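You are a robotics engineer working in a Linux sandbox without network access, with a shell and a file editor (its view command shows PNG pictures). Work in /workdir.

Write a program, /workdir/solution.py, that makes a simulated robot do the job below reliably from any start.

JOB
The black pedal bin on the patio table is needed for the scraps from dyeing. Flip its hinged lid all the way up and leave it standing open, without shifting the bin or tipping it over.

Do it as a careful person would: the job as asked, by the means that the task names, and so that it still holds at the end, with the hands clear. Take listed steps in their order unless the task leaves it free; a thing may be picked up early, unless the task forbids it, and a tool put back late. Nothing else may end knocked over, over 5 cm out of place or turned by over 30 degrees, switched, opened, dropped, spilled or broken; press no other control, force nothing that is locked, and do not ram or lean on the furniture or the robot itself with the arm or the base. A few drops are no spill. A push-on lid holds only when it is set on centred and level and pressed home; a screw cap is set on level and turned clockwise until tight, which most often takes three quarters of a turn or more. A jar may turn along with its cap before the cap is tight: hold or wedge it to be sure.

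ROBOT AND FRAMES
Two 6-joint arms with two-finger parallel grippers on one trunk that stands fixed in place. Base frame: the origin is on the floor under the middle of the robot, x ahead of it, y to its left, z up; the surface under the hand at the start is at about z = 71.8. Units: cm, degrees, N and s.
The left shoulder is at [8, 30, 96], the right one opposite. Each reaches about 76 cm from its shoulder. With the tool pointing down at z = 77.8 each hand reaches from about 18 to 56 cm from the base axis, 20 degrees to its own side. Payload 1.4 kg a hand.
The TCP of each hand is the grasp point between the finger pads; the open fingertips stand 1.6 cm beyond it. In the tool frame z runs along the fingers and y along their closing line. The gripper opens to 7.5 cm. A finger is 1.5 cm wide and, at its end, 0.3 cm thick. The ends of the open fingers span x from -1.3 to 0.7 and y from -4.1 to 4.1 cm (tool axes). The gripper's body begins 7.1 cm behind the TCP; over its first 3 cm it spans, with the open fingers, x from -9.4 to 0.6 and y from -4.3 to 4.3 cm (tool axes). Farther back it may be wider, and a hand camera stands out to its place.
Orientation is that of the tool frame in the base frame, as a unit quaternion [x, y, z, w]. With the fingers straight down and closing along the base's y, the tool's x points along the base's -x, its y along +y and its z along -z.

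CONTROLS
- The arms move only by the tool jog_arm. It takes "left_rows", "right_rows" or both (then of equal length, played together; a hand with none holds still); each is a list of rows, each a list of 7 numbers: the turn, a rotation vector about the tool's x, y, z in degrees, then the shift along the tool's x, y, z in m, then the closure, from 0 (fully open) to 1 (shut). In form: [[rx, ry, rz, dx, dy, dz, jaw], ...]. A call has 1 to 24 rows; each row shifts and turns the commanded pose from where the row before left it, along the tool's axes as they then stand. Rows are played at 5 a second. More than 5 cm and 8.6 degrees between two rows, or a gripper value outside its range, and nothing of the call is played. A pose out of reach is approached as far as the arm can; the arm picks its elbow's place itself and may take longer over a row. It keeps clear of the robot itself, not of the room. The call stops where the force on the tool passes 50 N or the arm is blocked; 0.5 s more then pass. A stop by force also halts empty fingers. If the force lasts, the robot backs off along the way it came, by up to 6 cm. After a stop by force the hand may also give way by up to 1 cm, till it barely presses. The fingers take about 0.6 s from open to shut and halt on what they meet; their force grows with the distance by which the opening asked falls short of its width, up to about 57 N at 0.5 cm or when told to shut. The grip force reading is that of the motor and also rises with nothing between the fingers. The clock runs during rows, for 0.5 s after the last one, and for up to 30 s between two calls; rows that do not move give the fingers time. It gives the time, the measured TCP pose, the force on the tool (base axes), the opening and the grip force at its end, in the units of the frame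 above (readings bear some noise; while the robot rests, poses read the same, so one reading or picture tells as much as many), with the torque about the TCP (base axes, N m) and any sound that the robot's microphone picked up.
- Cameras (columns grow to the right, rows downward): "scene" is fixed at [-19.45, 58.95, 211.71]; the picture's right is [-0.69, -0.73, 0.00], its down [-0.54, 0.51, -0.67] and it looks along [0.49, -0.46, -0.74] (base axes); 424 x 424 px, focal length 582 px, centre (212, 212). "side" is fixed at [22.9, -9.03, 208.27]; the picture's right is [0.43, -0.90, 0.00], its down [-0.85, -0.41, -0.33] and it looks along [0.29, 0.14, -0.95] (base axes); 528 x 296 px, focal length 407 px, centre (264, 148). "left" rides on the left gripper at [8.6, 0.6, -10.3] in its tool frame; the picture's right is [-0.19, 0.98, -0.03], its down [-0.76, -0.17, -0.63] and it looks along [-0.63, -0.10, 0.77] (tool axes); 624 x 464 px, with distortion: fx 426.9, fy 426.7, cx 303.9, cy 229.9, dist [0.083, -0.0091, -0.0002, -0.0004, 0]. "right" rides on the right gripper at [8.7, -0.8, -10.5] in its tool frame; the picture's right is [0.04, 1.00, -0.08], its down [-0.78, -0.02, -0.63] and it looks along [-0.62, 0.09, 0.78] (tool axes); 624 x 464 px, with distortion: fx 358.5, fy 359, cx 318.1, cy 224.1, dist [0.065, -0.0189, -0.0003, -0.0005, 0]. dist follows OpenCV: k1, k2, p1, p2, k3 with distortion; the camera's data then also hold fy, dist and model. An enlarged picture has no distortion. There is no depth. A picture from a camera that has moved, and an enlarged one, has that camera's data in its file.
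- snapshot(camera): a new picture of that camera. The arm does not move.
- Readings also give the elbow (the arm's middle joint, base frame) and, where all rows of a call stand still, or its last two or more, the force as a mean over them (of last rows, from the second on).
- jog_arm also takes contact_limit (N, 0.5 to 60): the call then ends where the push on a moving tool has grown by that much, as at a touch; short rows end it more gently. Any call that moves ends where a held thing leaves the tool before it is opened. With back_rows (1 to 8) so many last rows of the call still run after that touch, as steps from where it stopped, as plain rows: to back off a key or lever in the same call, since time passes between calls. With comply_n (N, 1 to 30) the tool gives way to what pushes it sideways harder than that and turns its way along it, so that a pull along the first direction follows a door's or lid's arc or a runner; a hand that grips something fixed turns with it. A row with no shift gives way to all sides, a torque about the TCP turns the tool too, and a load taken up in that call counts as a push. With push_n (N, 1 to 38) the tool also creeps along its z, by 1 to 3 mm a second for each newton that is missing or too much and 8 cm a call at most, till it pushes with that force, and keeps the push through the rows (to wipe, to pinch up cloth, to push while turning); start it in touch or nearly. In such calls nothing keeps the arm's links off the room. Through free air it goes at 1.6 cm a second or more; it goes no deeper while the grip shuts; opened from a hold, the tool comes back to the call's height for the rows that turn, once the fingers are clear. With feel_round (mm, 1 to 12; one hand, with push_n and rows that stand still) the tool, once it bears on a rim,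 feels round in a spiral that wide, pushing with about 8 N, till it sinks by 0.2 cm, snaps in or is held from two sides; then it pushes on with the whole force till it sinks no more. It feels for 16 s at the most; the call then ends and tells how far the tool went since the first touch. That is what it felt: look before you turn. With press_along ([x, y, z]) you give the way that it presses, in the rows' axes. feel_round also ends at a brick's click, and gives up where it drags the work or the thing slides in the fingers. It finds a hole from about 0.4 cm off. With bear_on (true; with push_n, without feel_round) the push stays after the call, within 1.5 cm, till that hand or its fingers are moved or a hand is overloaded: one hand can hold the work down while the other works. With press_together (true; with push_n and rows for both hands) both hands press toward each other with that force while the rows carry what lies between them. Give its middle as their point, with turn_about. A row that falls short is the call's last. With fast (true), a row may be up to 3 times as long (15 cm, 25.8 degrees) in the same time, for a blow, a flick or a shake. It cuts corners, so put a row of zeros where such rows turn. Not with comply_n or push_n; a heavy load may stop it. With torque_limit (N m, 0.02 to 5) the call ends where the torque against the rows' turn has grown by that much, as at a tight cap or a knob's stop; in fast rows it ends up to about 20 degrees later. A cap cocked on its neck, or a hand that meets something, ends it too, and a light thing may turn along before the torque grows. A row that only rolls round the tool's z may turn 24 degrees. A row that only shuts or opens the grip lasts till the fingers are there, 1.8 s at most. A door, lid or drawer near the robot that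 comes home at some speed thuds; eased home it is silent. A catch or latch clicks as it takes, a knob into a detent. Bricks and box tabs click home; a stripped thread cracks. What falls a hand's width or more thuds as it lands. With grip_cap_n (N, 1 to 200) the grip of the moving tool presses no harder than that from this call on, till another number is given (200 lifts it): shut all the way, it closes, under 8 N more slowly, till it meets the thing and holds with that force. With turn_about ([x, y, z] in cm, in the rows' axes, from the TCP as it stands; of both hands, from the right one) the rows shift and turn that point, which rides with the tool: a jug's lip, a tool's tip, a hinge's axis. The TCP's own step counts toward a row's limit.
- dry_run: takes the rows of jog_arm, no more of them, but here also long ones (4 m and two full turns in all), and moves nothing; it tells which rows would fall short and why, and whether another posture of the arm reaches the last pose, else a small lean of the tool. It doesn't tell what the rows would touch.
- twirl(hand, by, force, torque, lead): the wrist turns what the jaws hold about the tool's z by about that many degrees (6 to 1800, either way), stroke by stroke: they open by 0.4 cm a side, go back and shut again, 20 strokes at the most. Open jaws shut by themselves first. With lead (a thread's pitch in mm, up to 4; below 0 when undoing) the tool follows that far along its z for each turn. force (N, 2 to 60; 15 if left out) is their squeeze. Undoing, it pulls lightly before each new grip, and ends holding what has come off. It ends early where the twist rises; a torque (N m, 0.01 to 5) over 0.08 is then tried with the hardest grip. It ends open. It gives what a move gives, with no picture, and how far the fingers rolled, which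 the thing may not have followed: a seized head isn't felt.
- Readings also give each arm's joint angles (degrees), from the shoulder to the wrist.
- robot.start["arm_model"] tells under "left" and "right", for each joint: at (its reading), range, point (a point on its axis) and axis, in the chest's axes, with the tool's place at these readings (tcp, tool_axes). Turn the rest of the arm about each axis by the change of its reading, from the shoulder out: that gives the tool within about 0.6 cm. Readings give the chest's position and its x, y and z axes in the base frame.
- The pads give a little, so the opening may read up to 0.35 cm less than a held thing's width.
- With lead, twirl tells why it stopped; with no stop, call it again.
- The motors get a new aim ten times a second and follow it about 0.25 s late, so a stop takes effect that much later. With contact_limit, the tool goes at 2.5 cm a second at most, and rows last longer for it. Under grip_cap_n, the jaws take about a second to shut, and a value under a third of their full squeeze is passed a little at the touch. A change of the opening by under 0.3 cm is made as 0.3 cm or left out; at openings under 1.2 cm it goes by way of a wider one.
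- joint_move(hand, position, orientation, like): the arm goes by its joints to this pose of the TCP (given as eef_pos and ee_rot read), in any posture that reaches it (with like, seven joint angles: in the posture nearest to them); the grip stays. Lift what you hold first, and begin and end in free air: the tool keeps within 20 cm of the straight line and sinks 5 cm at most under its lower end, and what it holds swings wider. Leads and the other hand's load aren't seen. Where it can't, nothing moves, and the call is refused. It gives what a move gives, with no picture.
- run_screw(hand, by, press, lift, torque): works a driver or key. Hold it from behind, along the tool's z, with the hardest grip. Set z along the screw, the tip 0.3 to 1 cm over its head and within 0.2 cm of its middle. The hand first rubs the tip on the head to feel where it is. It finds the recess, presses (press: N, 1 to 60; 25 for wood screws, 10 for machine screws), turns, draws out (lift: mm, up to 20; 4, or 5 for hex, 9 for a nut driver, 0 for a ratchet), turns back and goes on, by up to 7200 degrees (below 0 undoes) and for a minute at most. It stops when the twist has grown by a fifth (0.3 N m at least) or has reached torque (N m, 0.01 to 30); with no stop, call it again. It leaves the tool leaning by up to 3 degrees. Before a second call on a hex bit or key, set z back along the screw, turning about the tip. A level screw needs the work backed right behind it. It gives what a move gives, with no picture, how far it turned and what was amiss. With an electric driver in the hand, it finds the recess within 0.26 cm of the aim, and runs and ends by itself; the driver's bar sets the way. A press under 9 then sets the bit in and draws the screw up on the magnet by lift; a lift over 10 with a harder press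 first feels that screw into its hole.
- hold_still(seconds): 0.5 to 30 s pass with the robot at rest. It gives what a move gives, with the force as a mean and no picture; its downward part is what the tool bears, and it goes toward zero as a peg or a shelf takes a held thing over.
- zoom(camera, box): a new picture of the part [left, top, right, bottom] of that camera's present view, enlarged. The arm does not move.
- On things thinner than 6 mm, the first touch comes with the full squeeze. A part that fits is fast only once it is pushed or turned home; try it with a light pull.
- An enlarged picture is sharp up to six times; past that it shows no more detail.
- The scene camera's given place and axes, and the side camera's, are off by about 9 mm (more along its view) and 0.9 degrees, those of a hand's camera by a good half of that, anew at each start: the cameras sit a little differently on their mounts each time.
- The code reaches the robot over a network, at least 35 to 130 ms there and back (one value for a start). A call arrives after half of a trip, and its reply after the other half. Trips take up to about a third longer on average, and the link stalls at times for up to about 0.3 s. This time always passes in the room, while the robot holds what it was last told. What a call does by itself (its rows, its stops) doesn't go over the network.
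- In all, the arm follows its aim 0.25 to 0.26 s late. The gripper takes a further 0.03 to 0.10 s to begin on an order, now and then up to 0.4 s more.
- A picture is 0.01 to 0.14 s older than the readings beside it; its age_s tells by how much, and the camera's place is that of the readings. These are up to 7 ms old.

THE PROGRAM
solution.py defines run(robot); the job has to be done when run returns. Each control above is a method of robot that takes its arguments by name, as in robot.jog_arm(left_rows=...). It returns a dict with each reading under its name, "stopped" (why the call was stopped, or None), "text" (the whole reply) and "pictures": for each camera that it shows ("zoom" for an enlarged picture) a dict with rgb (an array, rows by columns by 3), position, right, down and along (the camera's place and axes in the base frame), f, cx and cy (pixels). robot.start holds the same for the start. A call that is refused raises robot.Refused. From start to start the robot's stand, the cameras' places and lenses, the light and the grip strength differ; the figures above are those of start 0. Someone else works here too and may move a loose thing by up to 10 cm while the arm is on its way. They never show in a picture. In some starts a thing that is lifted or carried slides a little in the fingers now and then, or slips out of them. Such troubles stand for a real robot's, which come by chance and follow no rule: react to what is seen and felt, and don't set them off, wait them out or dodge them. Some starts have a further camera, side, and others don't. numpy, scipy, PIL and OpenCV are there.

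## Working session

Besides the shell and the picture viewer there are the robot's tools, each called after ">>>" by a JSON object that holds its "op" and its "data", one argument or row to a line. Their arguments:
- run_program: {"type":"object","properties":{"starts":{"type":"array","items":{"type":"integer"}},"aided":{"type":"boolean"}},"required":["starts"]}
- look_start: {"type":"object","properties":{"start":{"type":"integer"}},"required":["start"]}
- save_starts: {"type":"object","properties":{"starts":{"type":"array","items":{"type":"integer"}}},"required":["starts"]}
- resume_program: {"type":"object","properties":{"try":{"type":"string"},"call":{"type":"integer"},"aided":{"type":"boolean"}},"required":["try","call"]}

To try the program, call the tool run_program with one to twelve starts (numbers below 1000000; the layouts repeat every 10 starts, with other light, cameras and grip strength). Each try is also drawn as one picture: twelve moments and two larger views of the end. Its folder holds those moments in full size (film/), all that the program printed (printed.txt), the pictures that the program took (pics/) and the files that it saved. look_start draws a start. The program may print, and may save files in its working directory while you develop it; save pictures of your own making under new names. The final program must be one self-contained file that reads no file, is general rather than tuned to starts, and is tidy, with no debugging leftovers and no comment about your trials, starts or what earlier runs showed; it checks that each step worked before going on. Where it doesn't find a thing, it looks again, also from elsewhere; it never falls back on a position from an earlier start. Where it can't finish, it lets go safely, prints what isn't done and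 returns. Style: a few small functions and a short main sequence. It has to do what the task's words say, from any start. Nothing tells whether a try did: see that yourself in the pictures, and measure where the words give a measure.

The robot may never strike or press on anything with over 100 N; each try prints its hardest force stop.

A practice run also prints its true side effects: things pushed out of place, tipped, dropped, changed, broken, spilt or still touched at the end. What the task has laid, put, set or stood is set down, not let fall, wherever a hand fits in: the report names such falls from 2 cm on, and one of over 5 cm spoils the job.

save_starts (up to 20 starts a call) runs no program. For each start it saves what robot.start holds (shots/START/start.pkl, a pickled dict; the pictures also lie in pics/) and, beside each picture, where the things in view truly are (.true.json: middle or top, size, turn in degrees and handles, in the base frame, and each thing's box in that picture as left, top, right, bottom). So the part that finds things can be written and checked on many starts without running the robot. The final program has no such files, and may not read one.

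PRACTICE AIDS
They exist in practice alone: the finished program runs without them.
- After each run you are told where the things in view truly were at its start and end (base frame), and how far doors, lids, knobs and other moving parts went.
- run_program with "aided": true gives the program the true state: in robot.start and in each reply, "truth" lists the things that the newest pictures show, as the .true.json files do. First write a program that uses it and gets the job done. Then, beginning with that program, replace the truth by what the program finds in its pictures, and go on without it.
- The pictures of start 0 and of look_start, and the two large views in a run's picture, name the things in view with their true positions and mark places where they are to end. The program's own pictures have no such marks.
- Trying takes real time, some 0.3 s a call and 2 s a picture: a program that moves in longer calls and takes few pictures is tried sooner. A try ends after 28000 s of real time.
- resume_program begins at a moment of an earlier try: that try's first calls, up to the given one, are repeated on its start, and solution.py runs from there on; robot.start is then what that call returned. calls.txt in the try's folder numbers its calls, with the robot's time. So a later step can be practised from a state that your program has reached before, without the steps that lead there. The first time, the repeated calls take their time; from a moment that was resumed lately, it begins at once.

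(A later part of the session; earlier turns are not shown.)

View /workdir/dev/ends2.png

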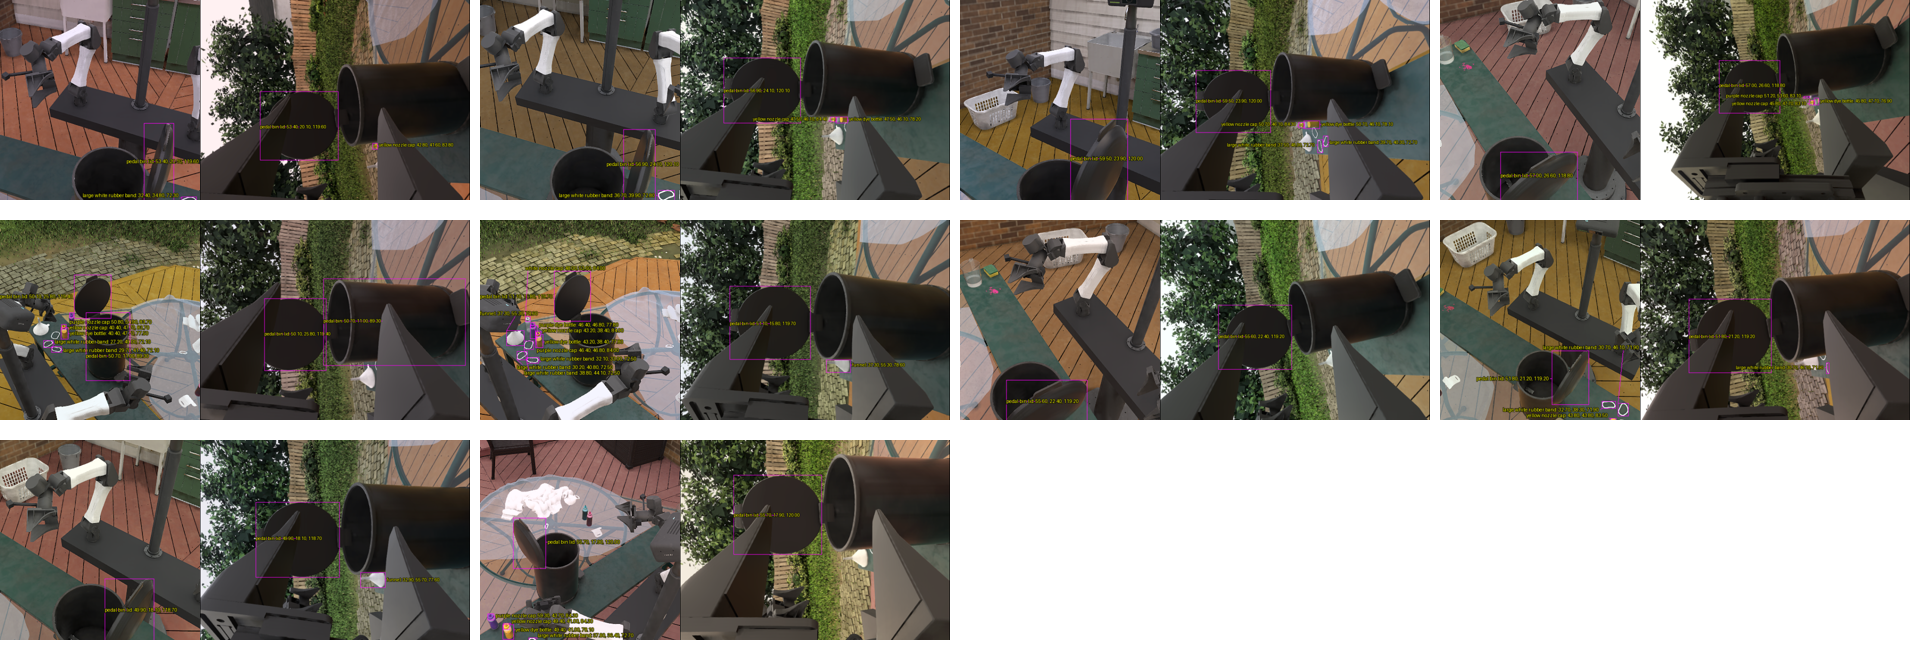

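>>> {"op": "run_program", "data": {
  "starts": [26,27,28],
  "aided": true
}}

```text
start 26: the program ran to its end; ended at 16 s after 10 calls; force stops 0; side effects: bin lid was not taken as far as it goes; picture: runs/022_start26/film.png
truly, at the start (base frame, cm): pedal bin lid middle [58.5, 11.8, 107.8], turned to -0.0 degrees (shut 0.0, open 94.0); yellow nozzle cap middle [45.8, 47.7, 83.1], turned -74.0 degrees; large white rubber band middle [35.6, 40.7, 71.6], its own corners [[32.9, 42.6, 71.6], [35.9, 37.6, 71.6], [38.7, 39.0, 71.6], [35.1, 43.7, 71.6]], 100% lying open; yellow dye bottle middle [45.8, 47.7, 76.9], turned -74.0 degrees; purple nozzle cap middle [51.2, 53.6, 83.1], turned 21.0 degrees; pedal bin middle [58.5, 11.9, 88.7], turned 6.0 degrees; large white rubber band middle [40.5, 52.7, 71.6], its own corners [[39.6, 55.8, 71.6], [37.5, 51.1, 71.6], [40.9, 49.7, 71.6], [44.0, 54.3, 71.6]], 100% lying open; purple dye bottle middle [51.2, 53.6, 76.9], turned 21.0 degrees; pedal middle [60.1, -3.1, 75.4], turned to -0.0 degrees (shut 0.0, open 6.0); funnel middle [34.6, 63.7, 77.7], turned 16.0 degrees; white nozzle cap middle [45.5, 68.1, 83.1], turned -137.0 degrees; empty squeeze bottle middle [45.5, 68.1, 76.9], turned -137.0 degrees
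truly, at the end (base frame, cm): pedal bin lid middle [58.5, 11.8, 107.8], turned to -0.0 degrees (shut 0.0, open 94.0); yellow nozzle cap middle [45.8, 47.7, 83.1], turned -74.0 degrees; large white rubber band middle [35.6, 40.7, 71.6], its own corners [[32.9, 42.6, 71.6], [35.9, 37.6, 71.6], [38.7, 39.0, 71.6], [35.1, 43.7, 71.6]], 100% lying open; yellow dye bottle middle [45.8, 47.7, 76.9], turned -74.0 degrees; purple nozzle cap middle [51.2, 53.6, 83.1], turned 21.0 degrees
truly, parts that move: pedal bin lid turns from 0 (shut) to 94 (open) degrees: -0 at the start, -0 to -0 on the way, -0 at the end; pedal turns from 0 (shut) to 6 (open) degrees: -0 at the start, -0 to -0 on the way, -0 at the end
[ 59.   12.4 106.9   5.3   0.    0.9   0.9   0. ] see0.88
[ 59.   12.4 106.6   5.5   0.    0.8   1.    0. ] see0.90
[ 58.3  11.9 107.5   5.7   0.    1.2   1.1   0. ] see0.81

start 27: the program ran to its end; ended at 16 s after 10 calls; force stops 0; side effects: bin lid was not taken as far as it goes; picture: runs/022_start27/film.png
truly, at the start (base frame, cm): pedal bin lid middle [50.7, 10.9, 108.4], turned to -0.0 degrees (shut 0.0, open 94.0); yellow nozzle cap middle [40.4, 47.7, 83.7], turned -78.0 degrees; yellow dye bottle middle [40.4, 47.7, 77.5], turned -78.0 degrees; large white rubber band middle [29.7, 41.4, 72.1], its own corners [[27.1, 43.5, 72.1], [29.8, 38.3, 72.1], [32.7, 39.5, 72.1], [29.5, 44.4, 72.1]], 100% lying open; pedal bin middle [50.7, 11.0, 89.3], turned 2.0 degrees; purple nozzle cap middle [50.8, 54.9, 83.7], turned -4.0 degrees; large white rubber band middle [27.2, 49.0, 72.1], its own corners [[24.6, 46.9, 72.1], [30.4, 47.8, 72.1], [28.8, 51.3, 72.1], [24.7, 50.6, 72.1]], 100% lying open; large white rubber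 band middle [35.4, 53.0, 72.1], its own corners [[34.7, 56.2, 72.1], [32.3, 51.6, 72.1], [35.6, 50.0, 72.1], [39.0, 54.4, 72.1]], 100% lying open; purple dye bottle middle [50.8, 54.9, 77.5], turned -4.0 degrees; pedal middle [51.2, -3.9, 75.9], turned to -0.0 degrees (shut 0.0, open 6.0); funnel middle [30.3, 64.4, 78.3], turned 12.0 degrees; white nozzle cap middle [41.0, 67.9, 83.7], turned -86.0 degrees; torn card hang tab middle [73.4, -37.8, 73.0], its own corners [[70.7, -34.1, 72.5], [69.9, -39.9, 72.5], [76.5, -43.1, 72.3], [77.6, -35.5, 72.3]], 100% lying open; empty squeeze bottle middle [41.0, 67.9, 77.5], turned -86.0 degrees; pink nozzle cap middle [83.3, -38.2, 83.7], turned -88.0 degrees
truly, at the end (base frame, cm): pedal bin lid middle [50.7, 10.9, 108.4], turned to -0.0 degrees (shut 0.0, open 94.0); yellow nozzle cap middle [40.4, 47.7, 83.7], turned -78.0 degrees; yellow dye bottle middle [40.4, 47.7, 77.5], turned -78.0 degrees; large white rubber band middle [29.7, 41.4, 72.1], its own corners [[27.1, 43.5, 72.1], [29.8, 38.3, 72.1], [32.7, 39.5, 72.1], [29.5, 44.4, 72.1]], 100% lying open; purple nozzle cap middle [50.8, 54.9, 83.7], turned -4.0 degrees; large white rubber band middle [27.2, 49.0, 72.1], its own corners [[24.6, 46.9, 72.1], [30.4, 47.8, 72.1], [28.8, 51.3, 72.1], [24.7, 50.6, 72.1]], 100% lying open; pedal bin middle [50.7, 11.0, 89.3], turned 2.0 degrees
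truly, parts that move: pedal bin lid turns from 0 (shut) to 94 (open) degrees: -0 at the start, -0 to -0 on the way, -0 at the end; pedal turns from 0 (shut) to 6 (open) degrees: -0 at the start, -0 to -0 on the way, -0 at the end
[ 50.1  12.  107.2   3.2   0.    1.9   1.4   0. ] see0.91
[ 49.9  11.6 107.7   3.1   0.    2.6   0.7   0. ] see0.82
[ 49.6  11.5 107.6   4.    0.    1.9   1.5   0. ] see0.81

start 28: the program ran to its end; ended at 16 s after 10 calls; force stops 0; side effects: bin lid was not taken as far as it goes; picture: runs/022_start28/film.png
truly, at the start (base frame, cm): pedal bin lid middle [50.3, 0.9, 108.7], turned to -0.0 degrees (shut 0.0, open 94.0); yellow nozzle cap middle [43.2, 38.4, 84.0], turned -83.0 degrees; yellow dye bottle middle [43.2, 38.4, 77.8], turned -83.0 degrees; large white rubber band middle [32.1, 33.0, 72.5], its own corners [[29.7, 35.3, 72.5], [31.9, 29.9, 72.5], [34.9, 30.8, 72.5], [32.1, 36.0, 72.5]], 100% lying open; purple nozzle cap middle [46.4, 46.8, 84.0], turned 8.0 degrees; purple dye bottle middle [46.4, 46.8, 77.8], turned 8.0 degrees; large white rubber band middle [38.8, 44.1, 72.5], its own corners [[38.3, 47.3, 72.5], [35.5, 43.0, 72.5], [38.7, 41.1, 72.5], [42.5, 45.2, 72.5]], 100% lying open; large white rubber band middle [30.2, 40.8, 72.5], its own corners [[27.5, 38.9, 72.5], [33.3, 39.4, 72.5], [32.0, 43.0, 72.5], [27.9, 42.7, 72.5]], 100% lying open; pedal middle [49.6, -14.0, 76.3], turned to -0.0 degrees (shut 0.0, open 6.0); white nozzle cap middle [48.0, 53.6, 84.0], turned -48.0 degrees; empty squeeze bottle middle [48.0, 53.6, 77.8], turned -48.0 degrees; funnel middle [37.3, 55.3, 78.6], turned 28.0 degrees; pedal bin middle [50.3, 1.0, 89.6], turned -3.0 degrees; torn card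 hang tab middle [68.8, -49.7, 73.3], its own corners [[66.5, -45.7, 72.9], [65.1, -51.4, 72.9], [71.5, -55.1, 72.6], [73.1, -47.7, 72.6]], 100% lying open; pink nozzle cap middle [78.7, -50.9, 84.0], turned -93.0 degrees
truly, at the end (base frame, cm): pedal bin lid middle [50.3, 0.9, 108.7], turned to -0.0 degrees (shut 0.0, open 94.0); yellow nozzle cap middle [43.2, 38.4, 84.0], turned -83.0 degrees; purple nozzle cap middle [46.4, 46.8, 84.0], turned 8.0 degrees; yellow dye bottle middle [43.2, 38.4, 77.8], turned -83.0 degrees; large white rubber band middle [32.1, 33.0, 72.5], its own corners [[29.7, 35.3, 72.5], [31.9, 29.9, 72.5], [34.9, 30.8, 72.5], [32.1, 36.0, 72.5]], 100% lying open; large white rubber band middle [30.2, 40.8, 72.5], its own corners [[27.5, 38.9, 72.5], [33.3, 39.4, 72.5], [32.0, 43.0, 72.5], [27.9, 42.7, 72.5]], 100% lying open; white nozzle cap middle [48.0, 53.6, 84.0], turned -48.0 degrees; purple dye bottle middle [46.4, 46.8, 77.8], turned 8.0 degrees; large white rubber band middle [38.8, 44.1, 72.5], its own corners [[38.3, 47.3, 72.5], [35.5, 43.0, 72.5], [38.7, 41.1, 72.5], [42.5, 45.2, 72.5]], 100% lying open; funnel middle [37.3, 55.3, 78.6], turned 28.0 degrees
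truly, parts that move: pedal bin lid turns from 0 (shut) to 94 (open) degrees: -0 at the start, -0 to -0 on the way, -0 at the end; pedal turns from 0 (shut) to 6 (open) degrees: -0 at the start, -0 to -0 on the way, -0 at the end
[ 51.8   0.7 106.3  -3.5   0.   -2.3  -4.4   0. ] see0.92
[ 52.    0.8 106.   -3.9   0.   -3.1  -3.9   0. ] see0.85
[ 51.8   1.  106.3  -3.3   0.   -1.5  -4.8   0. ] see0.75
```

```bash
cd /workdir && cp dev/master.py solution.py && tail -12 solution.py
```

```text
def run(robot):
    worker, watcher = Arm(robot, "right"), Arm(robot, "left")
    try:
        raise_hands(worker, watcher)
        watch = open_lid(worker, watcher)
        angle, shift = watch.raised_angle(), watch.bin_shift()
        verdict = "Done" if angle > UPRIGHT and shift < 1 else "Not fully done"
        print(f"{verdict}: the lid stands at {angle:.1f} degrees, the bin moved {shift:.2f} cm.")
    except (Unfinished, robot.Refused) as trouble:
        print(f"Not done, the lid was not left standing at its stop: {trouble}")
```

>>> {"op": "run_program", "data": {
  "starts": [305010,416121,527232,638343,749454,850565,961676,172787,283898,394909]
}}

```text
start 305010: the program ran to its end; ended at 80 s after 53 calls; force stops 0; side effects: none; picture: runs/023_start305010/film.png
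truly, at the start (base frame, cm): pedal bin lid middle [55.2, 7.5, 108.1], turned to -0.0 degrees (shut 0.0, open 94.0); yellow nozzle cap middle [47.0, 44.8, 83.4], turned -81.0 degrees; large white rubber band middle [36.0, 39.0, 71.9], its own corners [[33.6, 41.3, 71.9], [35.9, 36.0, 71.9], [38.9, 37.0, 71.9], [35.9, 42.1, 71.9]], 100% lying open; yellow dye bottle middle [47.0, 44.8, 77.3], turned -81.0 degrees; purple nozzle cap middle [49.1, 51.7, 83.4], turned 25.0 degrees; large white rubber band middle [33.9, 46.8, 71.9], its own corners [[31.3, 44.8, 71.9], [37.1, 45.4, 71.9], [35.7, 49.0, 71.9], [31.5, 48.6, 71.9]], 100% lying open; purple dye bottle middle [49.1, 51.7, 77.3], turned 25.0 degrees; large white rubber band middle [42.4, 50.4, 71.9], its own corners [[41.9, 53.5, 71.9], [39.2, 49.1, 71.9], [42.4, 47.3, 71.9], [46.0, 51.5, 71.9]], 100% lying open; pedal bin middle [55.2, 7.6, 89.0], turned -1.0 degrees; pedal middle [54.9, -7.4, 75.7], turned to -0.0 degrees (shut 0.0, open 6.0); funnel middle [39.3, 62.3, 78.0], turned 25.0 degrees; white nozzle cap middle [56.9, 62.1, 83.4], turned -127.0 degrees; empty squeeze bottle middle [56.9, 62.1, 77.3], turned -127.0 degrees; torn card hang tab middle [75.2, -42.5, 72.7], its own corners [[72.8, -38.6, 72.3], [71.6, -44.3, 72.3], [78.0, -47.9, 72.0], [79.5, -40.4, 72.0]], 100% lying open
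truly, at the end (base frame, cm): pedal bin lid middle [55.6, 22.4, 119.2], turned to 94.0 degrees (shut 0.0, open 94.0); yellow nozzle cap middle [47.0, 44.8, 83.4], turned -81.0 degrees; purple nozzle cap middle [49.1, 51.7, 83.4], turned 25.0 degrees; large white rubber band middle [36.0, 39.0, 71.9], its own corners [[33.6, 41.3, 71.9], [35.9, 36.0, 71.9], [38.9, 37.0, 71.9], [35.9, 42.1, 71.9]], 100% lying open; yellow dye bottle middle [47.0, 44.8, 77.3], turned -81.0 degrees; large white rubber band middle [33.9, 46.8, 71.9], its own corners [[31.3, 44.8, 71.9], [37.1, 45.4, 71.9], [35.7, 49.0, 71.9], [31.5, 48.6, 71.9]], 100% lying open
truly, parts that move: pedal bin lid turns from 0 (shut) to 94 (open) degrees: -0 at the start, -0 to 94 on the way, 94 at the end; pedal turns from 0 (shut) to 6 (open) degrees: -0 at the start, -0 to -0 on the way, -0 at the end
Done: the lid stands at 94.5 degrees, the bin moved 0.01 cm.

start 416121: the program ran to its end; ended at 79 s after 55 calls; force stops 0; side effects: none; picture: runs/023_start416121/film.png
truly, at the start (base frame, cm): pedal bin lid middle [50.2, 3.2, 107.7], turned to -0.0 degrees (shut 0.0, open 94.0); yellow nozzle cap middle [40.5, 40.1, 83.0], turned -79.0 degrees; yellow dye bottle middle [40.5, 40.1, 76.8], turned -79.0 degrees; large white rubber band middle [29.8, 34.0, 71.4], its own corners [[27.2, 36.1, 71.4], [29.8, 30.9, 71.4], [32.7, 32.0, 71.4], [29.6, 37.0, 71.4]], 100% lying open; purple dye bottle middle [42.6, 49.5, 76.8], turned 12.0 degrees; large white rubber band middle [35.6, 45.5, 71.4], its own corners [[35.0, 48.7, 71.4], [32.5, 44.1, 71.4], [35.8, 42.5, 71.4], [39.3, 46.8, 71.4]], 100% lying open; large white rubber band middle [27.3, 41.6, 71.4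], its own corners [[24.8, 39.6, 71.4], [30.5, 40.4, 71.4], [29.0, 43.9, 71.4], [24.9, 43.3, 71.4]], 100% lying open; pedal middle [50.5, -11.7, 75.2], turned to -0.0 degrees (shut 0.0, open 6.0); funnel middle [32.9, 55.7, 77.6], turned -3.0 degrees; pedal bin middle [50.2, 3.3, 88.6], turned 1.0 degrees; white nozzle cap middle [48.0, 59.4, 83.0], turned -57.0 degrees; empty squeeze bottle middle [48.0, 59.4, 76.8], turned -57.0 degrees; torn card hang tab middle [72.1, -46.0, 72.3], its own corners [[69.5, -42.2, 71.8], [68.6, -47.9, 71.8], [75.2, -51.2, 71.6], [76.3, -43.7, 71.6]], 100% lying open
truly, at the end (base frame, cm): pedal bin lid middle [49.9, 18.1, 118.7], turned to 94.0 degrees (shut 0.0, open 94.0); yellow dye bottle middle [40.5, 40.1, 76.8], turned -79.0 degrees; large white rubber band middle [29.8, 34.0, 71.4], its own corners [[27.2, 36.1, 71.4], [29.8, 30.9, 71.4], [32.7, 32.0, 71.4], [29.6, 37.0, 71.4]], 100% lying open; large white rubber band middle [27.3, 41.6, 71.4], its own corners [[24.8, 39.6, 71.4], [30.5, 40.4, 71.4], [29.0, 43.9, 71.4], [24.9, 43.3, 71.4]], 100% lying open; large white rubber band middle [35.6, 45.5, 71.4], its own corners [[35.0, 48.7, 71.4], [32.5, 44.1, 71.4], [35.8, 42.5, 71.4], [39.3, 46.8, 71.4]], 100% lying open; funnel middle [32.9, 55.7, 77.6], turned -3.0 degrees
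truly, parts that move: pedal bin lid turns from 0 (shut) to 94 (open) degrees: -0 at the start, -0 to 94 on the way, 94 at the end; pedal turns from 0 (shut) to 6 (open) degrees: -0 at the start, -0 to -0 on the way, -0 at the end
Done: the lid stands at 94.8 degrees, the bin moved 0.02 cm.

start 527232: the program ran to its end; ended at 82 s after 55 calls; force stops 0; side effects: none; picture: runs/023_start527232/film.png
truly, at the start (base frame, cm): pedal bin lid middle [53.9, 3.1, 108.9], turned to -0.0 degrees (shut 0.0, open 94.0); yellow nozzle cap middle [49.4, 41.0, 84.3], turned -87.0 degrees; large white rubber band middle [37.8, 36.4, 72.7], its own corners [[35.6, 38.8, 72.7], [37.5, 33.3, 72.7], [40.5, 34.0, 72.7], [38.1, 39.4, 72.7]], 100% lying open; yellow dye bottle middle [49.4, 41.0, 78.1], turned -87.0 degrees; large white rubber band middle [36.5, 44.3, 72.7], its own corners [[33.7, 42.6, 72.7], [39.5, 42.6, 72.7], [38.5, 46.3, 72.7], [34.3, 46.3, 72.7]], 100% lying open; large white rubber band middle [45.3, 47.0, 72.7], its own corners [[45.1, 50.2, 72.7], [42.0, 46.1, 72.7], [45.0, 44.0, 72.7], [49.0, 47.8, 72.7]], 100% lying open; purple nozzle cap middle [59.3, 43.7, 84.3], turned 29.0 degrees; pedal middle [52.1, -11.7, 76.5], turned to -0.0 degrees (shut 0.0, open 6.0); purple dye bottle middle [59.3, 43.7, 78.1], turned 29.0 degrees; funnel middle [41.9, 59.0, 78.9], turned 3.0 degrees; pedal bin middle [53.9, 3.2, 89.9], turned -7.0 degrees; empty squeeze bottle middle [61.2, 58.6, 78.1], turned -66.0 degrees
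truly, at the end (base frame, cm): pedal bin lid middle [55.6, 17.9, 120.0], turned to 94.0 degrees (shut 0.0, open 94.0); yellow nozzle cap middle [49.4, 41.0, 84.3], turned -87.0 degrees; large white rubber band middle [37.8, 36.4, 72.7], its own corners [[35.6, 38.8, 72.7], [37.5, 33.3, 72.7], [40.5, 34.0, 72.7], [38.1, 39.4, 72.7]], 100% lying open; yellow dye bottle middle [49.4, 41.0, 78.1], turned -87.0 degrees; large white rubber band middle [36.5, 44.3, 72.7], its own corners [[33.7, 42.6, 72.7], [39.5, 42.6, 72.7], [38.5, 46.3, 72.7], [34.3, 46.3, 72.7]], 100% lying open; purple nozzle cap middle [59.3, 43.7, 84.3], turned 29.0 degrees
truly, parts that move: pedal bin lid turns from 0 (shut) to 94 (open) degrees: -0 at the start, -0 to 94 on the way, 94 at the end; pedal turns from 0 (shut) to 6 (open) degrees: -0 at the start, -0 to -0 on the way, -0 at the end
Done: the lid stands at 94.3 degrees, the bin moved 0.01 cm.

start 638343: the program ran to its end; ended at 76 s after 51 calls; force stops 0; side effects: none; picture: runs/023_start638343/film.png
truly, at the start (base frame, cm): pedal bin lid middle [54.5, 5.2, 108.5], turned to -0.0 degrees (shut 0.0, open 94.0); yellow nozzle cap middle [42.8, 41.6, 83.8], turned -76.0 degrees; yellow dye bottle middle [42.8, 41.6, 77.7], turned -76.0 degrees; large white rubber band middle [32.4, 34.8, 72.3], its own corners [[29.7, 36.8, 72.3], [32.6, 31.8, 72.3], [35.4, 33.0, 72.3], [32.0, 37.9, 72.3]], 100% lying open; large white rubber band middle [29.5, 42.3, 72.3], its own corners [[27.1, 40.2, 72.3], [32.8, 41.3, 72.3], [31.1, 44.8, 72.3], [27.0, 43.9, 72.3]], 100% lying open; purple nozzle cap middle [48.9, 50.8, 83.8], turned -7.0 degrees; large white rubber band middle [37.6, 46.7, 72.3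], its own corners [[36.8, 49.8, 72.3], [34.6, 45.1, 72.3], [38.0, 43.7, 72.3], [41.2, 48.2, 72.3]], 100% lying open; purple dye bottle middle [48.9, 50.8, 77.7], turned -7.0 degrees; pedal middle [55.6, -9.6, 76.1], turned to -0.0 degrees (shut 0.0, open 6.0); pedal bin middle [54.5, 5.3, 89.4], turned 4.0 degrees; white nozzle cap middle [49.7, 58.5, 83.8], turned -28.0 degrees; funnel middle [33.6, 57.5, 78.4], turned 6.0 degrees; empty squeeze bottle middle [49.7, 58.5, 77.7], turned -28.0 degrees; torn card hang tab middle [79.1, -42.6, 73.2], its own corners [[76.3, -39.0, 72.7], [75.7, -44.8, 72.7], [82.4, -47.7, 72.4], [83.2, -40.2, 72.4]], 100% lying open
truly, at the end (base frame, cm): pedal bin lid middle [53.4, 20.1, 119.6], turned to 94.0 degrees (shut 0.0, open 94.0); yellow nozzle cap middle [42.8, 41.6, 83.8], turned -76.0 degrees; large white rubber band middle [32.4, 34.8, 72.3], its own corners [[29.7, 36.8, 72.3], [32.6, 31.8, 72.3], [35.4, 33.0, 72.3], [32.0, 37.9, 72.3]], 100% lying open; purple nozzle cap middle [48.9, 50.8, 83.8], turned -7.0 degrees; large white rubber band middle [29.5, 42.3, 72.3], its own corners [[27.1, 40.2, 72.3], [32.8, 41.3, 72.3], [31.1, 44.8, 72.3], [27.0, 43.9, 72.3]], 100% lying open
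truly, parts that move: pedal bin lid turns from 0 (shut) to 94 (open) degrees: -0 at the start, -0 to 94 on the way, 94 at the end; pedal turns from 0 (shut) to 6 (open) degrees: -0 at the start, -0 to -0 on the way, -0 at the end
Done: the lid stands at 94.4 degrees, the bin moved 0.00 cm.

start 749454: the program ran to its end; ended at 84 s after 55 calls; force stops 0; side effects: none; picture: runs/023_start749454/film.png
truly, at the start (base frame, cm): pedal bin lid middle [57.3, 9.2, 109.1], turned to -0.0 degrees (shut 0.0, open 94.0); yellow nozzle cap middle [47.5, 46.1, 84.4], turned -79.0 degrees; large white rubber band middle [36.7, 39.9, 72.8], its own corners [[34.2, 42.0, 72.8], [36.8, 36.8, 72.8], [39.7, 38.0, 72.8], [36.5, 42.9, 72.8]], 100% lying open; yellow dye bottle middle [47.5, 46.1, 78.2], turned -79.0 degrees; large white rubber band middle [34.3, 47.5, 72.8], its own corners [[31.7, 45.5, 72.8], [37.5, 46.3, 72.8], [36.0, 49.9, 72.8], [31.8, 49.2, 72.8]], 100% lying open; purple nozzle cap middle [53.2, 50.7, 84.4], turned -16.0 degrees; large white rubber band middle [42.6, 51.5, 72.8], its own corners [[41.9, 54.6, 72.8], [39.4, 50.1, 72.8], [42.8, 48.4, 72.8], [46.2, 52.8, 72.8]], 100% lying open; purple dye bottle middle [53.2, 50.7, 78.2], turned -16.0 degrees; pedal bin middle [57.3, 9.3, 90.0], turned 1.0 degrees; pedal middle [57.6, -5.7, 76.6], turned to -0.0 degrees (shut 0.0, open 6.0); white nozzle cap middle [53.9, 59.5, 84.4], turned -45.0 degrees; empty squeeze bottle middle [53.9, 59.5, 78.2], turned -45.0 degrees; funnel middle [38.9, 63.9, 79.0], turned 28.0 degrees; torn card hang tab middle [79.3, -39.9, 73.7], its own corners [[76.7, -36.2, 73.2], [75.8, -41.9, 73.2], [82.4, -45.2, 73.0], [83.5, -37.7, 73.0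]], 100% lying open
truly, at the end (base frame, cm): pedal bin lid middle [57.0, 24.2, 120.1], turned to 94.0 degrees (shut 0.0, open 94.0); yellow nozzle cap middle [47.5, 46.1, 84.4], turned -79.0 degrees; large white rubber band middle [36.7, 39.9, 72.8], its own corners [[34.2, 42.0, 72.8], [36.8, 36.8, 72.8], [39.7, 38.0, 72.8], [36.5, 42.9, 72.8]], 100% lying open; purple nozzle cap middle [53.2, 50.7, 84.4], turned -16.0 degrees; yellow dye bottle middle [47.5, 46.1, 78.2], turned -79.0 degrees; large white rubber band middle [34.3, 47.5, 72.8], its own corners [[31.7, 45.5, 72.8], [37.5, 46.3, 72.8], [36.0, 49.9, 72.8], [31.8, 49.2, 72.8]], 100% lying open
truly, parts that move: pedal bin lid turns from 0 (shut) to 94 (open) degrees: -0 at the start, -0 to 94 on the way, 94 at the end; pedal turns from 0 (shut) to 6 (open) degrees: -0 at the start, -0 to -0 on the way, -0 at the end
Done: the lid stands at 94.8 degrees, the bin moved 0.09 cm.

start 850565: the program ran to its end; ended at 85 s after 55 calls; force stops 0; side effects: none; picture: runs/023_start850565/film.png
truly, at the start (base frame, cm): pedal bin lid middle [59.4, 9.0, 109.0], turned to -0.0 degrees (shut 0.0, open 94.0); large white rubber band middle [39.7, 40.3, 72.7], its own corners [[37.3, 42.5, 72.7], [39.7, 37.2, 72.7], [42.6, 38.2, 72.7], [39.6, 43.3, 72.7]], 100% lying open; yellow nozzle cap middle [50.7, 46.1, 84.3], turned -80.0 degrees; yellow dye bottle middle [50.7, 46.1, 78.1], turned -80.0 degrees; large white rubber band middle [37.5, 48.0, 72.7], its own corners [[34.9, 46.0, 72.7], [40.7, 46.7, 72.7], [39.3, 50.2, 72.7], [35.1, 49.7, 72.7]], 100% lying open; large white rubber band middle [45.9, 51.7, 72.7], its own corners [[45.4, 54.8, 72.7], [42.8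, 50.4, 72.7], [46.0, 48.6, 72.7], [49.6, 52.8, 72.7]], 100% lying open; pedal bin middle [59.4, 9.1, 89.9], turned 0.0 degrees; purple nozzle cap middle [60.4, 51.5, 84.3], turned 21.0 degrees; purple dye bottle middle [60.4, 51.5, 78.1], turned 21.0 degrees; pedal middle [59.3, -5.9, 76.5], turned to -0.0 degrees (shut 0.0, open 6.0); funnel middle [41.3, 63.2, 78.9], turned 10.0 degrees; white nozzle cap middle [53.4, 62.8, 84.3], turned -130.0 degrees; empty squeeze bottle middle [53.4, 62.8, 78.1], turned -130.0 degrees; torn card hang tab middle [80.0, -40.8, 73.6], its own corners [[77.5, -36.9, 73.1], [76.4, -42.6, 73.1], [82.9, -46.1, 72.9], [84.3, -38.6, 72.9]], 100% lying open
truly, at the end (base frame, cm): pedal bin lid middle [59.5, 23.9, 120.0], turned to 94.0 degrees (shut 0.0, open 94.0); yellow nozzle cap middle [50.7, 46.1, 84.3], turned -80.0 degrees; large white rubber band middle [39.7, 40.3, 72.7], its own corners [[37.3, 42.5, 72.7], [39.7, 37.2, 72.7], [42.6, 38.2, 72.7], [39.6, 43.3, 72.7]], 100% lying open; large white rubber band middle [37.5, 48.0, 72.7], its own corners [[34.9, 46.0, 72.7], [40.7, 46.7, 72.7], [39.3, 50.2, 72.7], [35.1, 49.7, 72.7]], 100% lying open; yellow dye bottle middle [50.7, 46.1, 78.1], turned -80.0 degrees
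truly, parts that move: pedal bin lid turns from 0 (shut) to 94 (open) degrees: -0 at the start, -0 to 94 on the way, 94 at the end; pedal turns from 0 (shut) to 6 (open) degrees: -0 at the start, -0 to -0 on the way, -0 at the end
Done: the lid stands at 94.4 degrees, the bin moved 0.01 cm.

start 961676: the program ran to its end; ended at 82 s after 55 calls; force stops 0; side effects: none; picture: runs/023_start961676/film.png
truly, at the start (base frame, cm): pedal bin lid middle [58.5, 11.8, 107.8], turned to -0.0 degrees (shut 0.0, open 94.0); yellow nozzle cap middle [45.8, 47.7, 83.1], turned -74.0 degrees; large white rubber band middle [35.6, 40.7, 71.6], its own corners [[32.9, 42.6, 71.6], [35.9, 37.6, 71.6], [38.7, 39.0, 71.6], [35.1, 43.7, 71.6]], 100% lying open; yellow dye bottle middle [45.8, 47.7, 76.9], turned -74.0 degrees; large white rubber band middle [32.5, 48.1, 71.6], its own corners [[30.1, 45.9, 71.6], [35.8, 47.2, 71.6], [34.0, 50.6, 71.6], [29.9, 49.6, 71.6]], 100% lying open; purple nozzle cap middle [51.2, 53.6, 83.1], turned 21.0 degrees; pedal bin middle [58.5, 11.9, 88.7], turned 6.0 degrees; large white rubber band middle [40.5, 52.7, 71.6], its own corners [[39.6, 55.8, 71.6], [37.5, 51.1, 71.6], [40.9, 49.7, 71.6], [44.0, 54.3, 71.6]], 100% lying open; purple dye bottle middle [51.2, 53.6, 76.9], turned 21.0 degrees; pedal middle [60.1, -3.1, 75.4], turned to -0.0 degrees (shut 0.0, open 6.0); funnel middle [34.6, 63.7, 77.7], turned 16.0 degrees; white nozzle cap middle [45.5, 68.1, 83.1], turned -137.0 degrees; empty squeeze bottle middle [45.5, 68.1, 76.9], turned -137.0 degrees
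truly, at the end (base frame, cm): pedal bin lid middle [57.0, 26.6, 118.8], turned to 94.0 degrees (shut 0.0, open 94.0); yellow nozzle cap middle [45.8, 47.7, 83.1], turned -74.0 degrees; yellow dye bottle middle [45.8, 47.7, 76.9], turned -74.0 degrees; purple nozzle cap middle [51.2, 53.6, 83.1], turned 21.0 degrees; large white rubber band middle [32.5, 48.1, 71.6], its own corners [[30.1, 45.9, 71.6], [35.8, 47.2, 71.6], [34.0, 50.6, 71.6], [29.9, 49.6, 71.6]], 100% lying open
truly, parts that move: pedal bin lid turns from 0 (shut) to 94 (open) degrees: -0 at the start, -0 to 94 on the way, 94 at the end; pedal turns from 0 (shut) to 6 (open) degrees: -0 at the start, -0 to -0 on the way, -0 at the end
Done: the lid stands at 93.9 degrees, the bin moved 0.01 cm.

start 172787: the program ran to its end; ended at 84 s after 53 calls; force stops 0; side effects: none; picture: runs/023_start172787/film.png
truly, at the start (base frame, cm): pedal bin lid middle [50.7, 10.9, 108.4], turned to -0.0 degrees (shut 0.0, open 94.0); yellow dye bottle middle [40.4, 47.7, 77.5], turned -78.0 degrees; large white rubber band middle [29.7, 41.4, 72.1], its own corners [[27.1, 43.5, 72.1], [29.8, 38.3, 72.1], [32.7, 39.5, 72.1], [29.5, 44.4, 72.1]], 100% lying open; pedal bin middle [50.7, 11.0, 89.3], turned 2.0 degrees; purple nozzle cap middle [50.8, 54.9, 83.7], turned -4.0 degrees; purple dye bottle middle [50.8, 54.9, 77.5], turned -4.0 degrees; pedal middle [51.2, -3.9, 75.9], turned to -0.0 degrees (shut 0.0, open 6.0); funnel middle [30.3, 64.4, 78.3], turned 12.0 degrees; white nozzle cap middle [41.0, 67.9, 83.7], turned -86.0 degrees; torn card hang tab middle [73.4, -37.8, 73.0], its own corners [[70.7, -34.1, 72.5], [69.9, -39.9, 72.5], [76.5, -43.1, 72.3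], [77.6, -35.5, 72.3]], 100% lying open; empty squeeze bottle middle [41.0, 67.9, 77.5], turned -86.0 degrees; pink nozzle cap middle [83.3, -38.2, 83.7], turned -88.0 degrees
truly, at the end (base frame, cm): pedal bin lid middle [50.1, 25.8, 119.4], turned to 94.0 degrees (shut 0.0, open 94.0); large white rubber band middle [29.7, 41.4, 72.1], its own corners [[27.1, 43.5, 72.1], [29.8, 38.3, 72.1], [32.7, 39.5, 72.1], [29.5, 44.4, 72.1]], 100% lying open; purple nozzle cap middle [50.8, 54.9, 83.7], turned -4.0 degrees; pedal bin middle [50.7, 11.0, 89.3], turned 2.0 degrees
truly, parts that move: pedal bin lid turns from 0 (shut) to 94 (open) degrees: -0 at the start, -0 to 94 on the way, 94 at the end; pedal turns from 0 (shut) to 6 (open) degrees: -0 at the start, -0 to -0 on the way, -0 at the end
Done: the lid stands at 93.5 degrees, the bin moved 0.00 cm.

start 283898: the program ran to its end; ended at 82 s after 57 calls; force stops 0; side effects: none; picture: runs/023_start283898/film.png
truly, at the start (base frame, cm): pedal bin lid middle [50.3, 0.9, 108.7], turned to -0.0 degrees (shut 0.0, open 94.0); yellow nozzle cap middle [43.2, 38.4, 84.0], turned -83.0 degrees; yellow dye bottle middle [43.2, 38.4, 77.8], turned -83.0 degrees; large white rubber band middle [32.1, 33.0, 72.5], its own corners [[29.7, 35.3, 72.5], [31.9, 29.9, 72.5], [34.9, 30.8, 72.5], [32.1, 36.0, 72.5]], 100% lying open; purple dye bottle middle [46.4, 46.8, 77.8], turned 8.0 degrees; large white rubber band middle [38.8, 44.1, 72.5], its own corners [[38.3, 47.3, 72.5], [35.5, 43.0, 72.5], [38.7, 41.1, 72.5], [42.5, 45.2, 72.5]], 100% lying open; large white rubber band middle [30.2, 40.8, 72.5], its own corners [[27.5, 38.9, 72.5], [33.3, 39.4, 72.5], [32.0, 43.0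, 72.5], [27.9, 42.7, 72.5]], 100% lying open; pedal middle [49.6, -14.0, 76.3], turned to -0.0 degrees (shut 0.0, open 6.0); white nozzle cap middle [48.0, 53.6, 84.0], turned -48.0 degrees; empty squeeze bottle middle [48.0, 53.6, 77.8], turned -48.0 degrees; funnel middle [37.3, 55.3, 78.6], turned 28.0 degrees; pedal bin middle [50.3, 1.0, 89.6], turned -3.0 degrees; torn card hang tab middle [68.8, -49.7, 73.3], its own corners [[66.5, -45.7, 72.9], [65.1, -51.4, 72.9], [71.5, -55.1, 72.6], [73.1, -47.7, 72.6]], 100% lying open; pink nozzle cap middle [78.7, -50.9, 84.0], turned -93.0 degrees
truly, at the end (base frame, cm): pedal bin lid middle [51.1, 15.8, 119.7], turned to 94.0 degrees (shut 0.0, open 94.0); yellow nozzle cap middle [43.2, 38.4, 84.0], turned -83.0 degrees; yellow dye bottle middle [43.2, 38.4, 77.8], turned -83.0 degrees; large white rubber band middle [32.1, 33.0, 72.5], its own corners [[29.7, 35.3, 72.5], [31.9, 29.9, 72.5], [34.9, 30.8, 72.5], [32.1, 36.0, 72.5]], 100% lying open; large white rubber band middle [30.2, 40.8, 72.5], its own corners [[27.5, 38.9, 72.5], [33.3, 39.4, 72.5], [32.0, 43.0, 72.5], [27.9, 42.7, 72.5]], 100% lying open; white nozzle cap middle [48.0, 53.6, 84.0], turned -48.0 degrees; large white rubber band middle [38.8, 44.1, 72.5], its own corners [[38.3, 47.3, 72.5], [35.5, 43.0, 72.5], [38.7, 41.1, 72.5], [42.5, 45.2, 72.5]], 100% lying open; funnel middle [37.3, 55.3, 78.6], turned 28.0 degrees
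truly, parts that move: pedal bin lid turns from 0 (shut) to 94 (open) degrees: -0 at the start, -0 to 94 on the way, 94 at the end; pedal turns from 0 (shut) to 6 (open) degrees: -0 at the start, -0 to -0 on the way, -0 at the end
Done: the lid stands at 93.9 degrees, the bin moved 0.01 cm.

start 394909: the program ran to its end; ended at 80 s after 55 calls; force stops 0; side effects: none; picture: runs/023_start394909/film.png
truly, at the start (base frame, cm): pedal bin lid middle [51.1, 6.3, 108.1], turned to -0.0 degrees (shut 0.0, open 94.0); yellow nozzle cap middle [43.8, 43.8, 83.5], turned -83.0 degrees; yellow dye bottle middle [43.8, 43.8, 77.3], turned -83.0 degrees; large white rubber band middle [32.7, 38.3, 71.9], its own corners [[30.3, 40.6, 71.9], [32.5, 35.2, 71.9], [35.5, 36.1, 71.9], [32.6, 41.3, 71.9]], 100% lying open; large white rubber band middle [39.3, 49.5, 71.9], its own corners [[38.8, 52.7, 71.9], [36.0, 48.3, 71.9], [39.2, 46.4, 71.9], [42.9, 50.5, 71.9]], 100% lying open; pedal middle [50.5, -8.6, 75.7], turned to -0.0 degrees (shut 0.0, open 6.0); pedal bin middle [51.1, 6.4, 89.0], turned -3.0 degrees; purple nozzle cap middle [53.7, 56.5, 83.5], turned -19.0 degrees; purple dye bottle middle [53.7, 56.5, 77.3], turned -19.0 degrees; funnel middle [37.4, 60.5, 78.0], turned -16.0 degrees; white nozzle cap middle [49.6, 62.1, 83.5], turned -102.0 degrees; empty squeeze bottle middle [49.6, 62.1, 77.3], turned -102.0 degrees; torn card hang tab middle [70.0, -44.1, 72.8], its own corners [[67.6, -40.2, 72.3], [66.3, -45.9, 72.3], [72.7, -49.6, 72.0], [74.3, -42.1, 72.0]], 100% lying open; pink nozzle cap middle [79.8, -45.3, 83.5], turned -93.0 degrees; pink dye bottle middle [79.9, -45.3, 77.3], turned -93.0 degrees
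truly, at the end (base frame, cm): pedal bin lid middle [51.8, 21.2, 119.2], turned to 94.0 degrees (shut 0.0, open 94.0); large white rubber band middle [32.7, 38.3, 71.9], its own corners [[30.3, 40.6, 71.9], [32.5, 35.2, 71.9], [35.5, 36.1, 71.9], [32.6, 41.3, 71.9]], 100% lying open; large white rubber band middle [30.7, 46.1, 71.9], its own corners [[28.0, 44.2, 71.9], [33.8, 44.7, 71.9], [32.5, 48.3, 71.9], [28.4, 47.9, 71.9]], 100% lying open
truly, parts that move: pedal bin lid turns from 0 (shut) to 94 (open) degrees: -0 at the start, -0 to 94 on the way, 94 at the end; pedal turns from 0 (shut) to 6 (open) degrees: -0 at the start, -0 to -0 on the way, -0 at the end
Done: the lid stands at 94.8 degrees, the bin moved 0.01 cm.
```

```bash
cd /workdir && diff dev/master.py solution.py && diff runs/021_start704310/solution.py solution.py && echo identical; grep -n -i -E "truth|pickle|open\(|debug|trial run|start [0-9]" solution.py; python3 -m pyflakes solution.py 2>&1 | head -3
```

```text
identical
python3.13: No module named pyflakes
```

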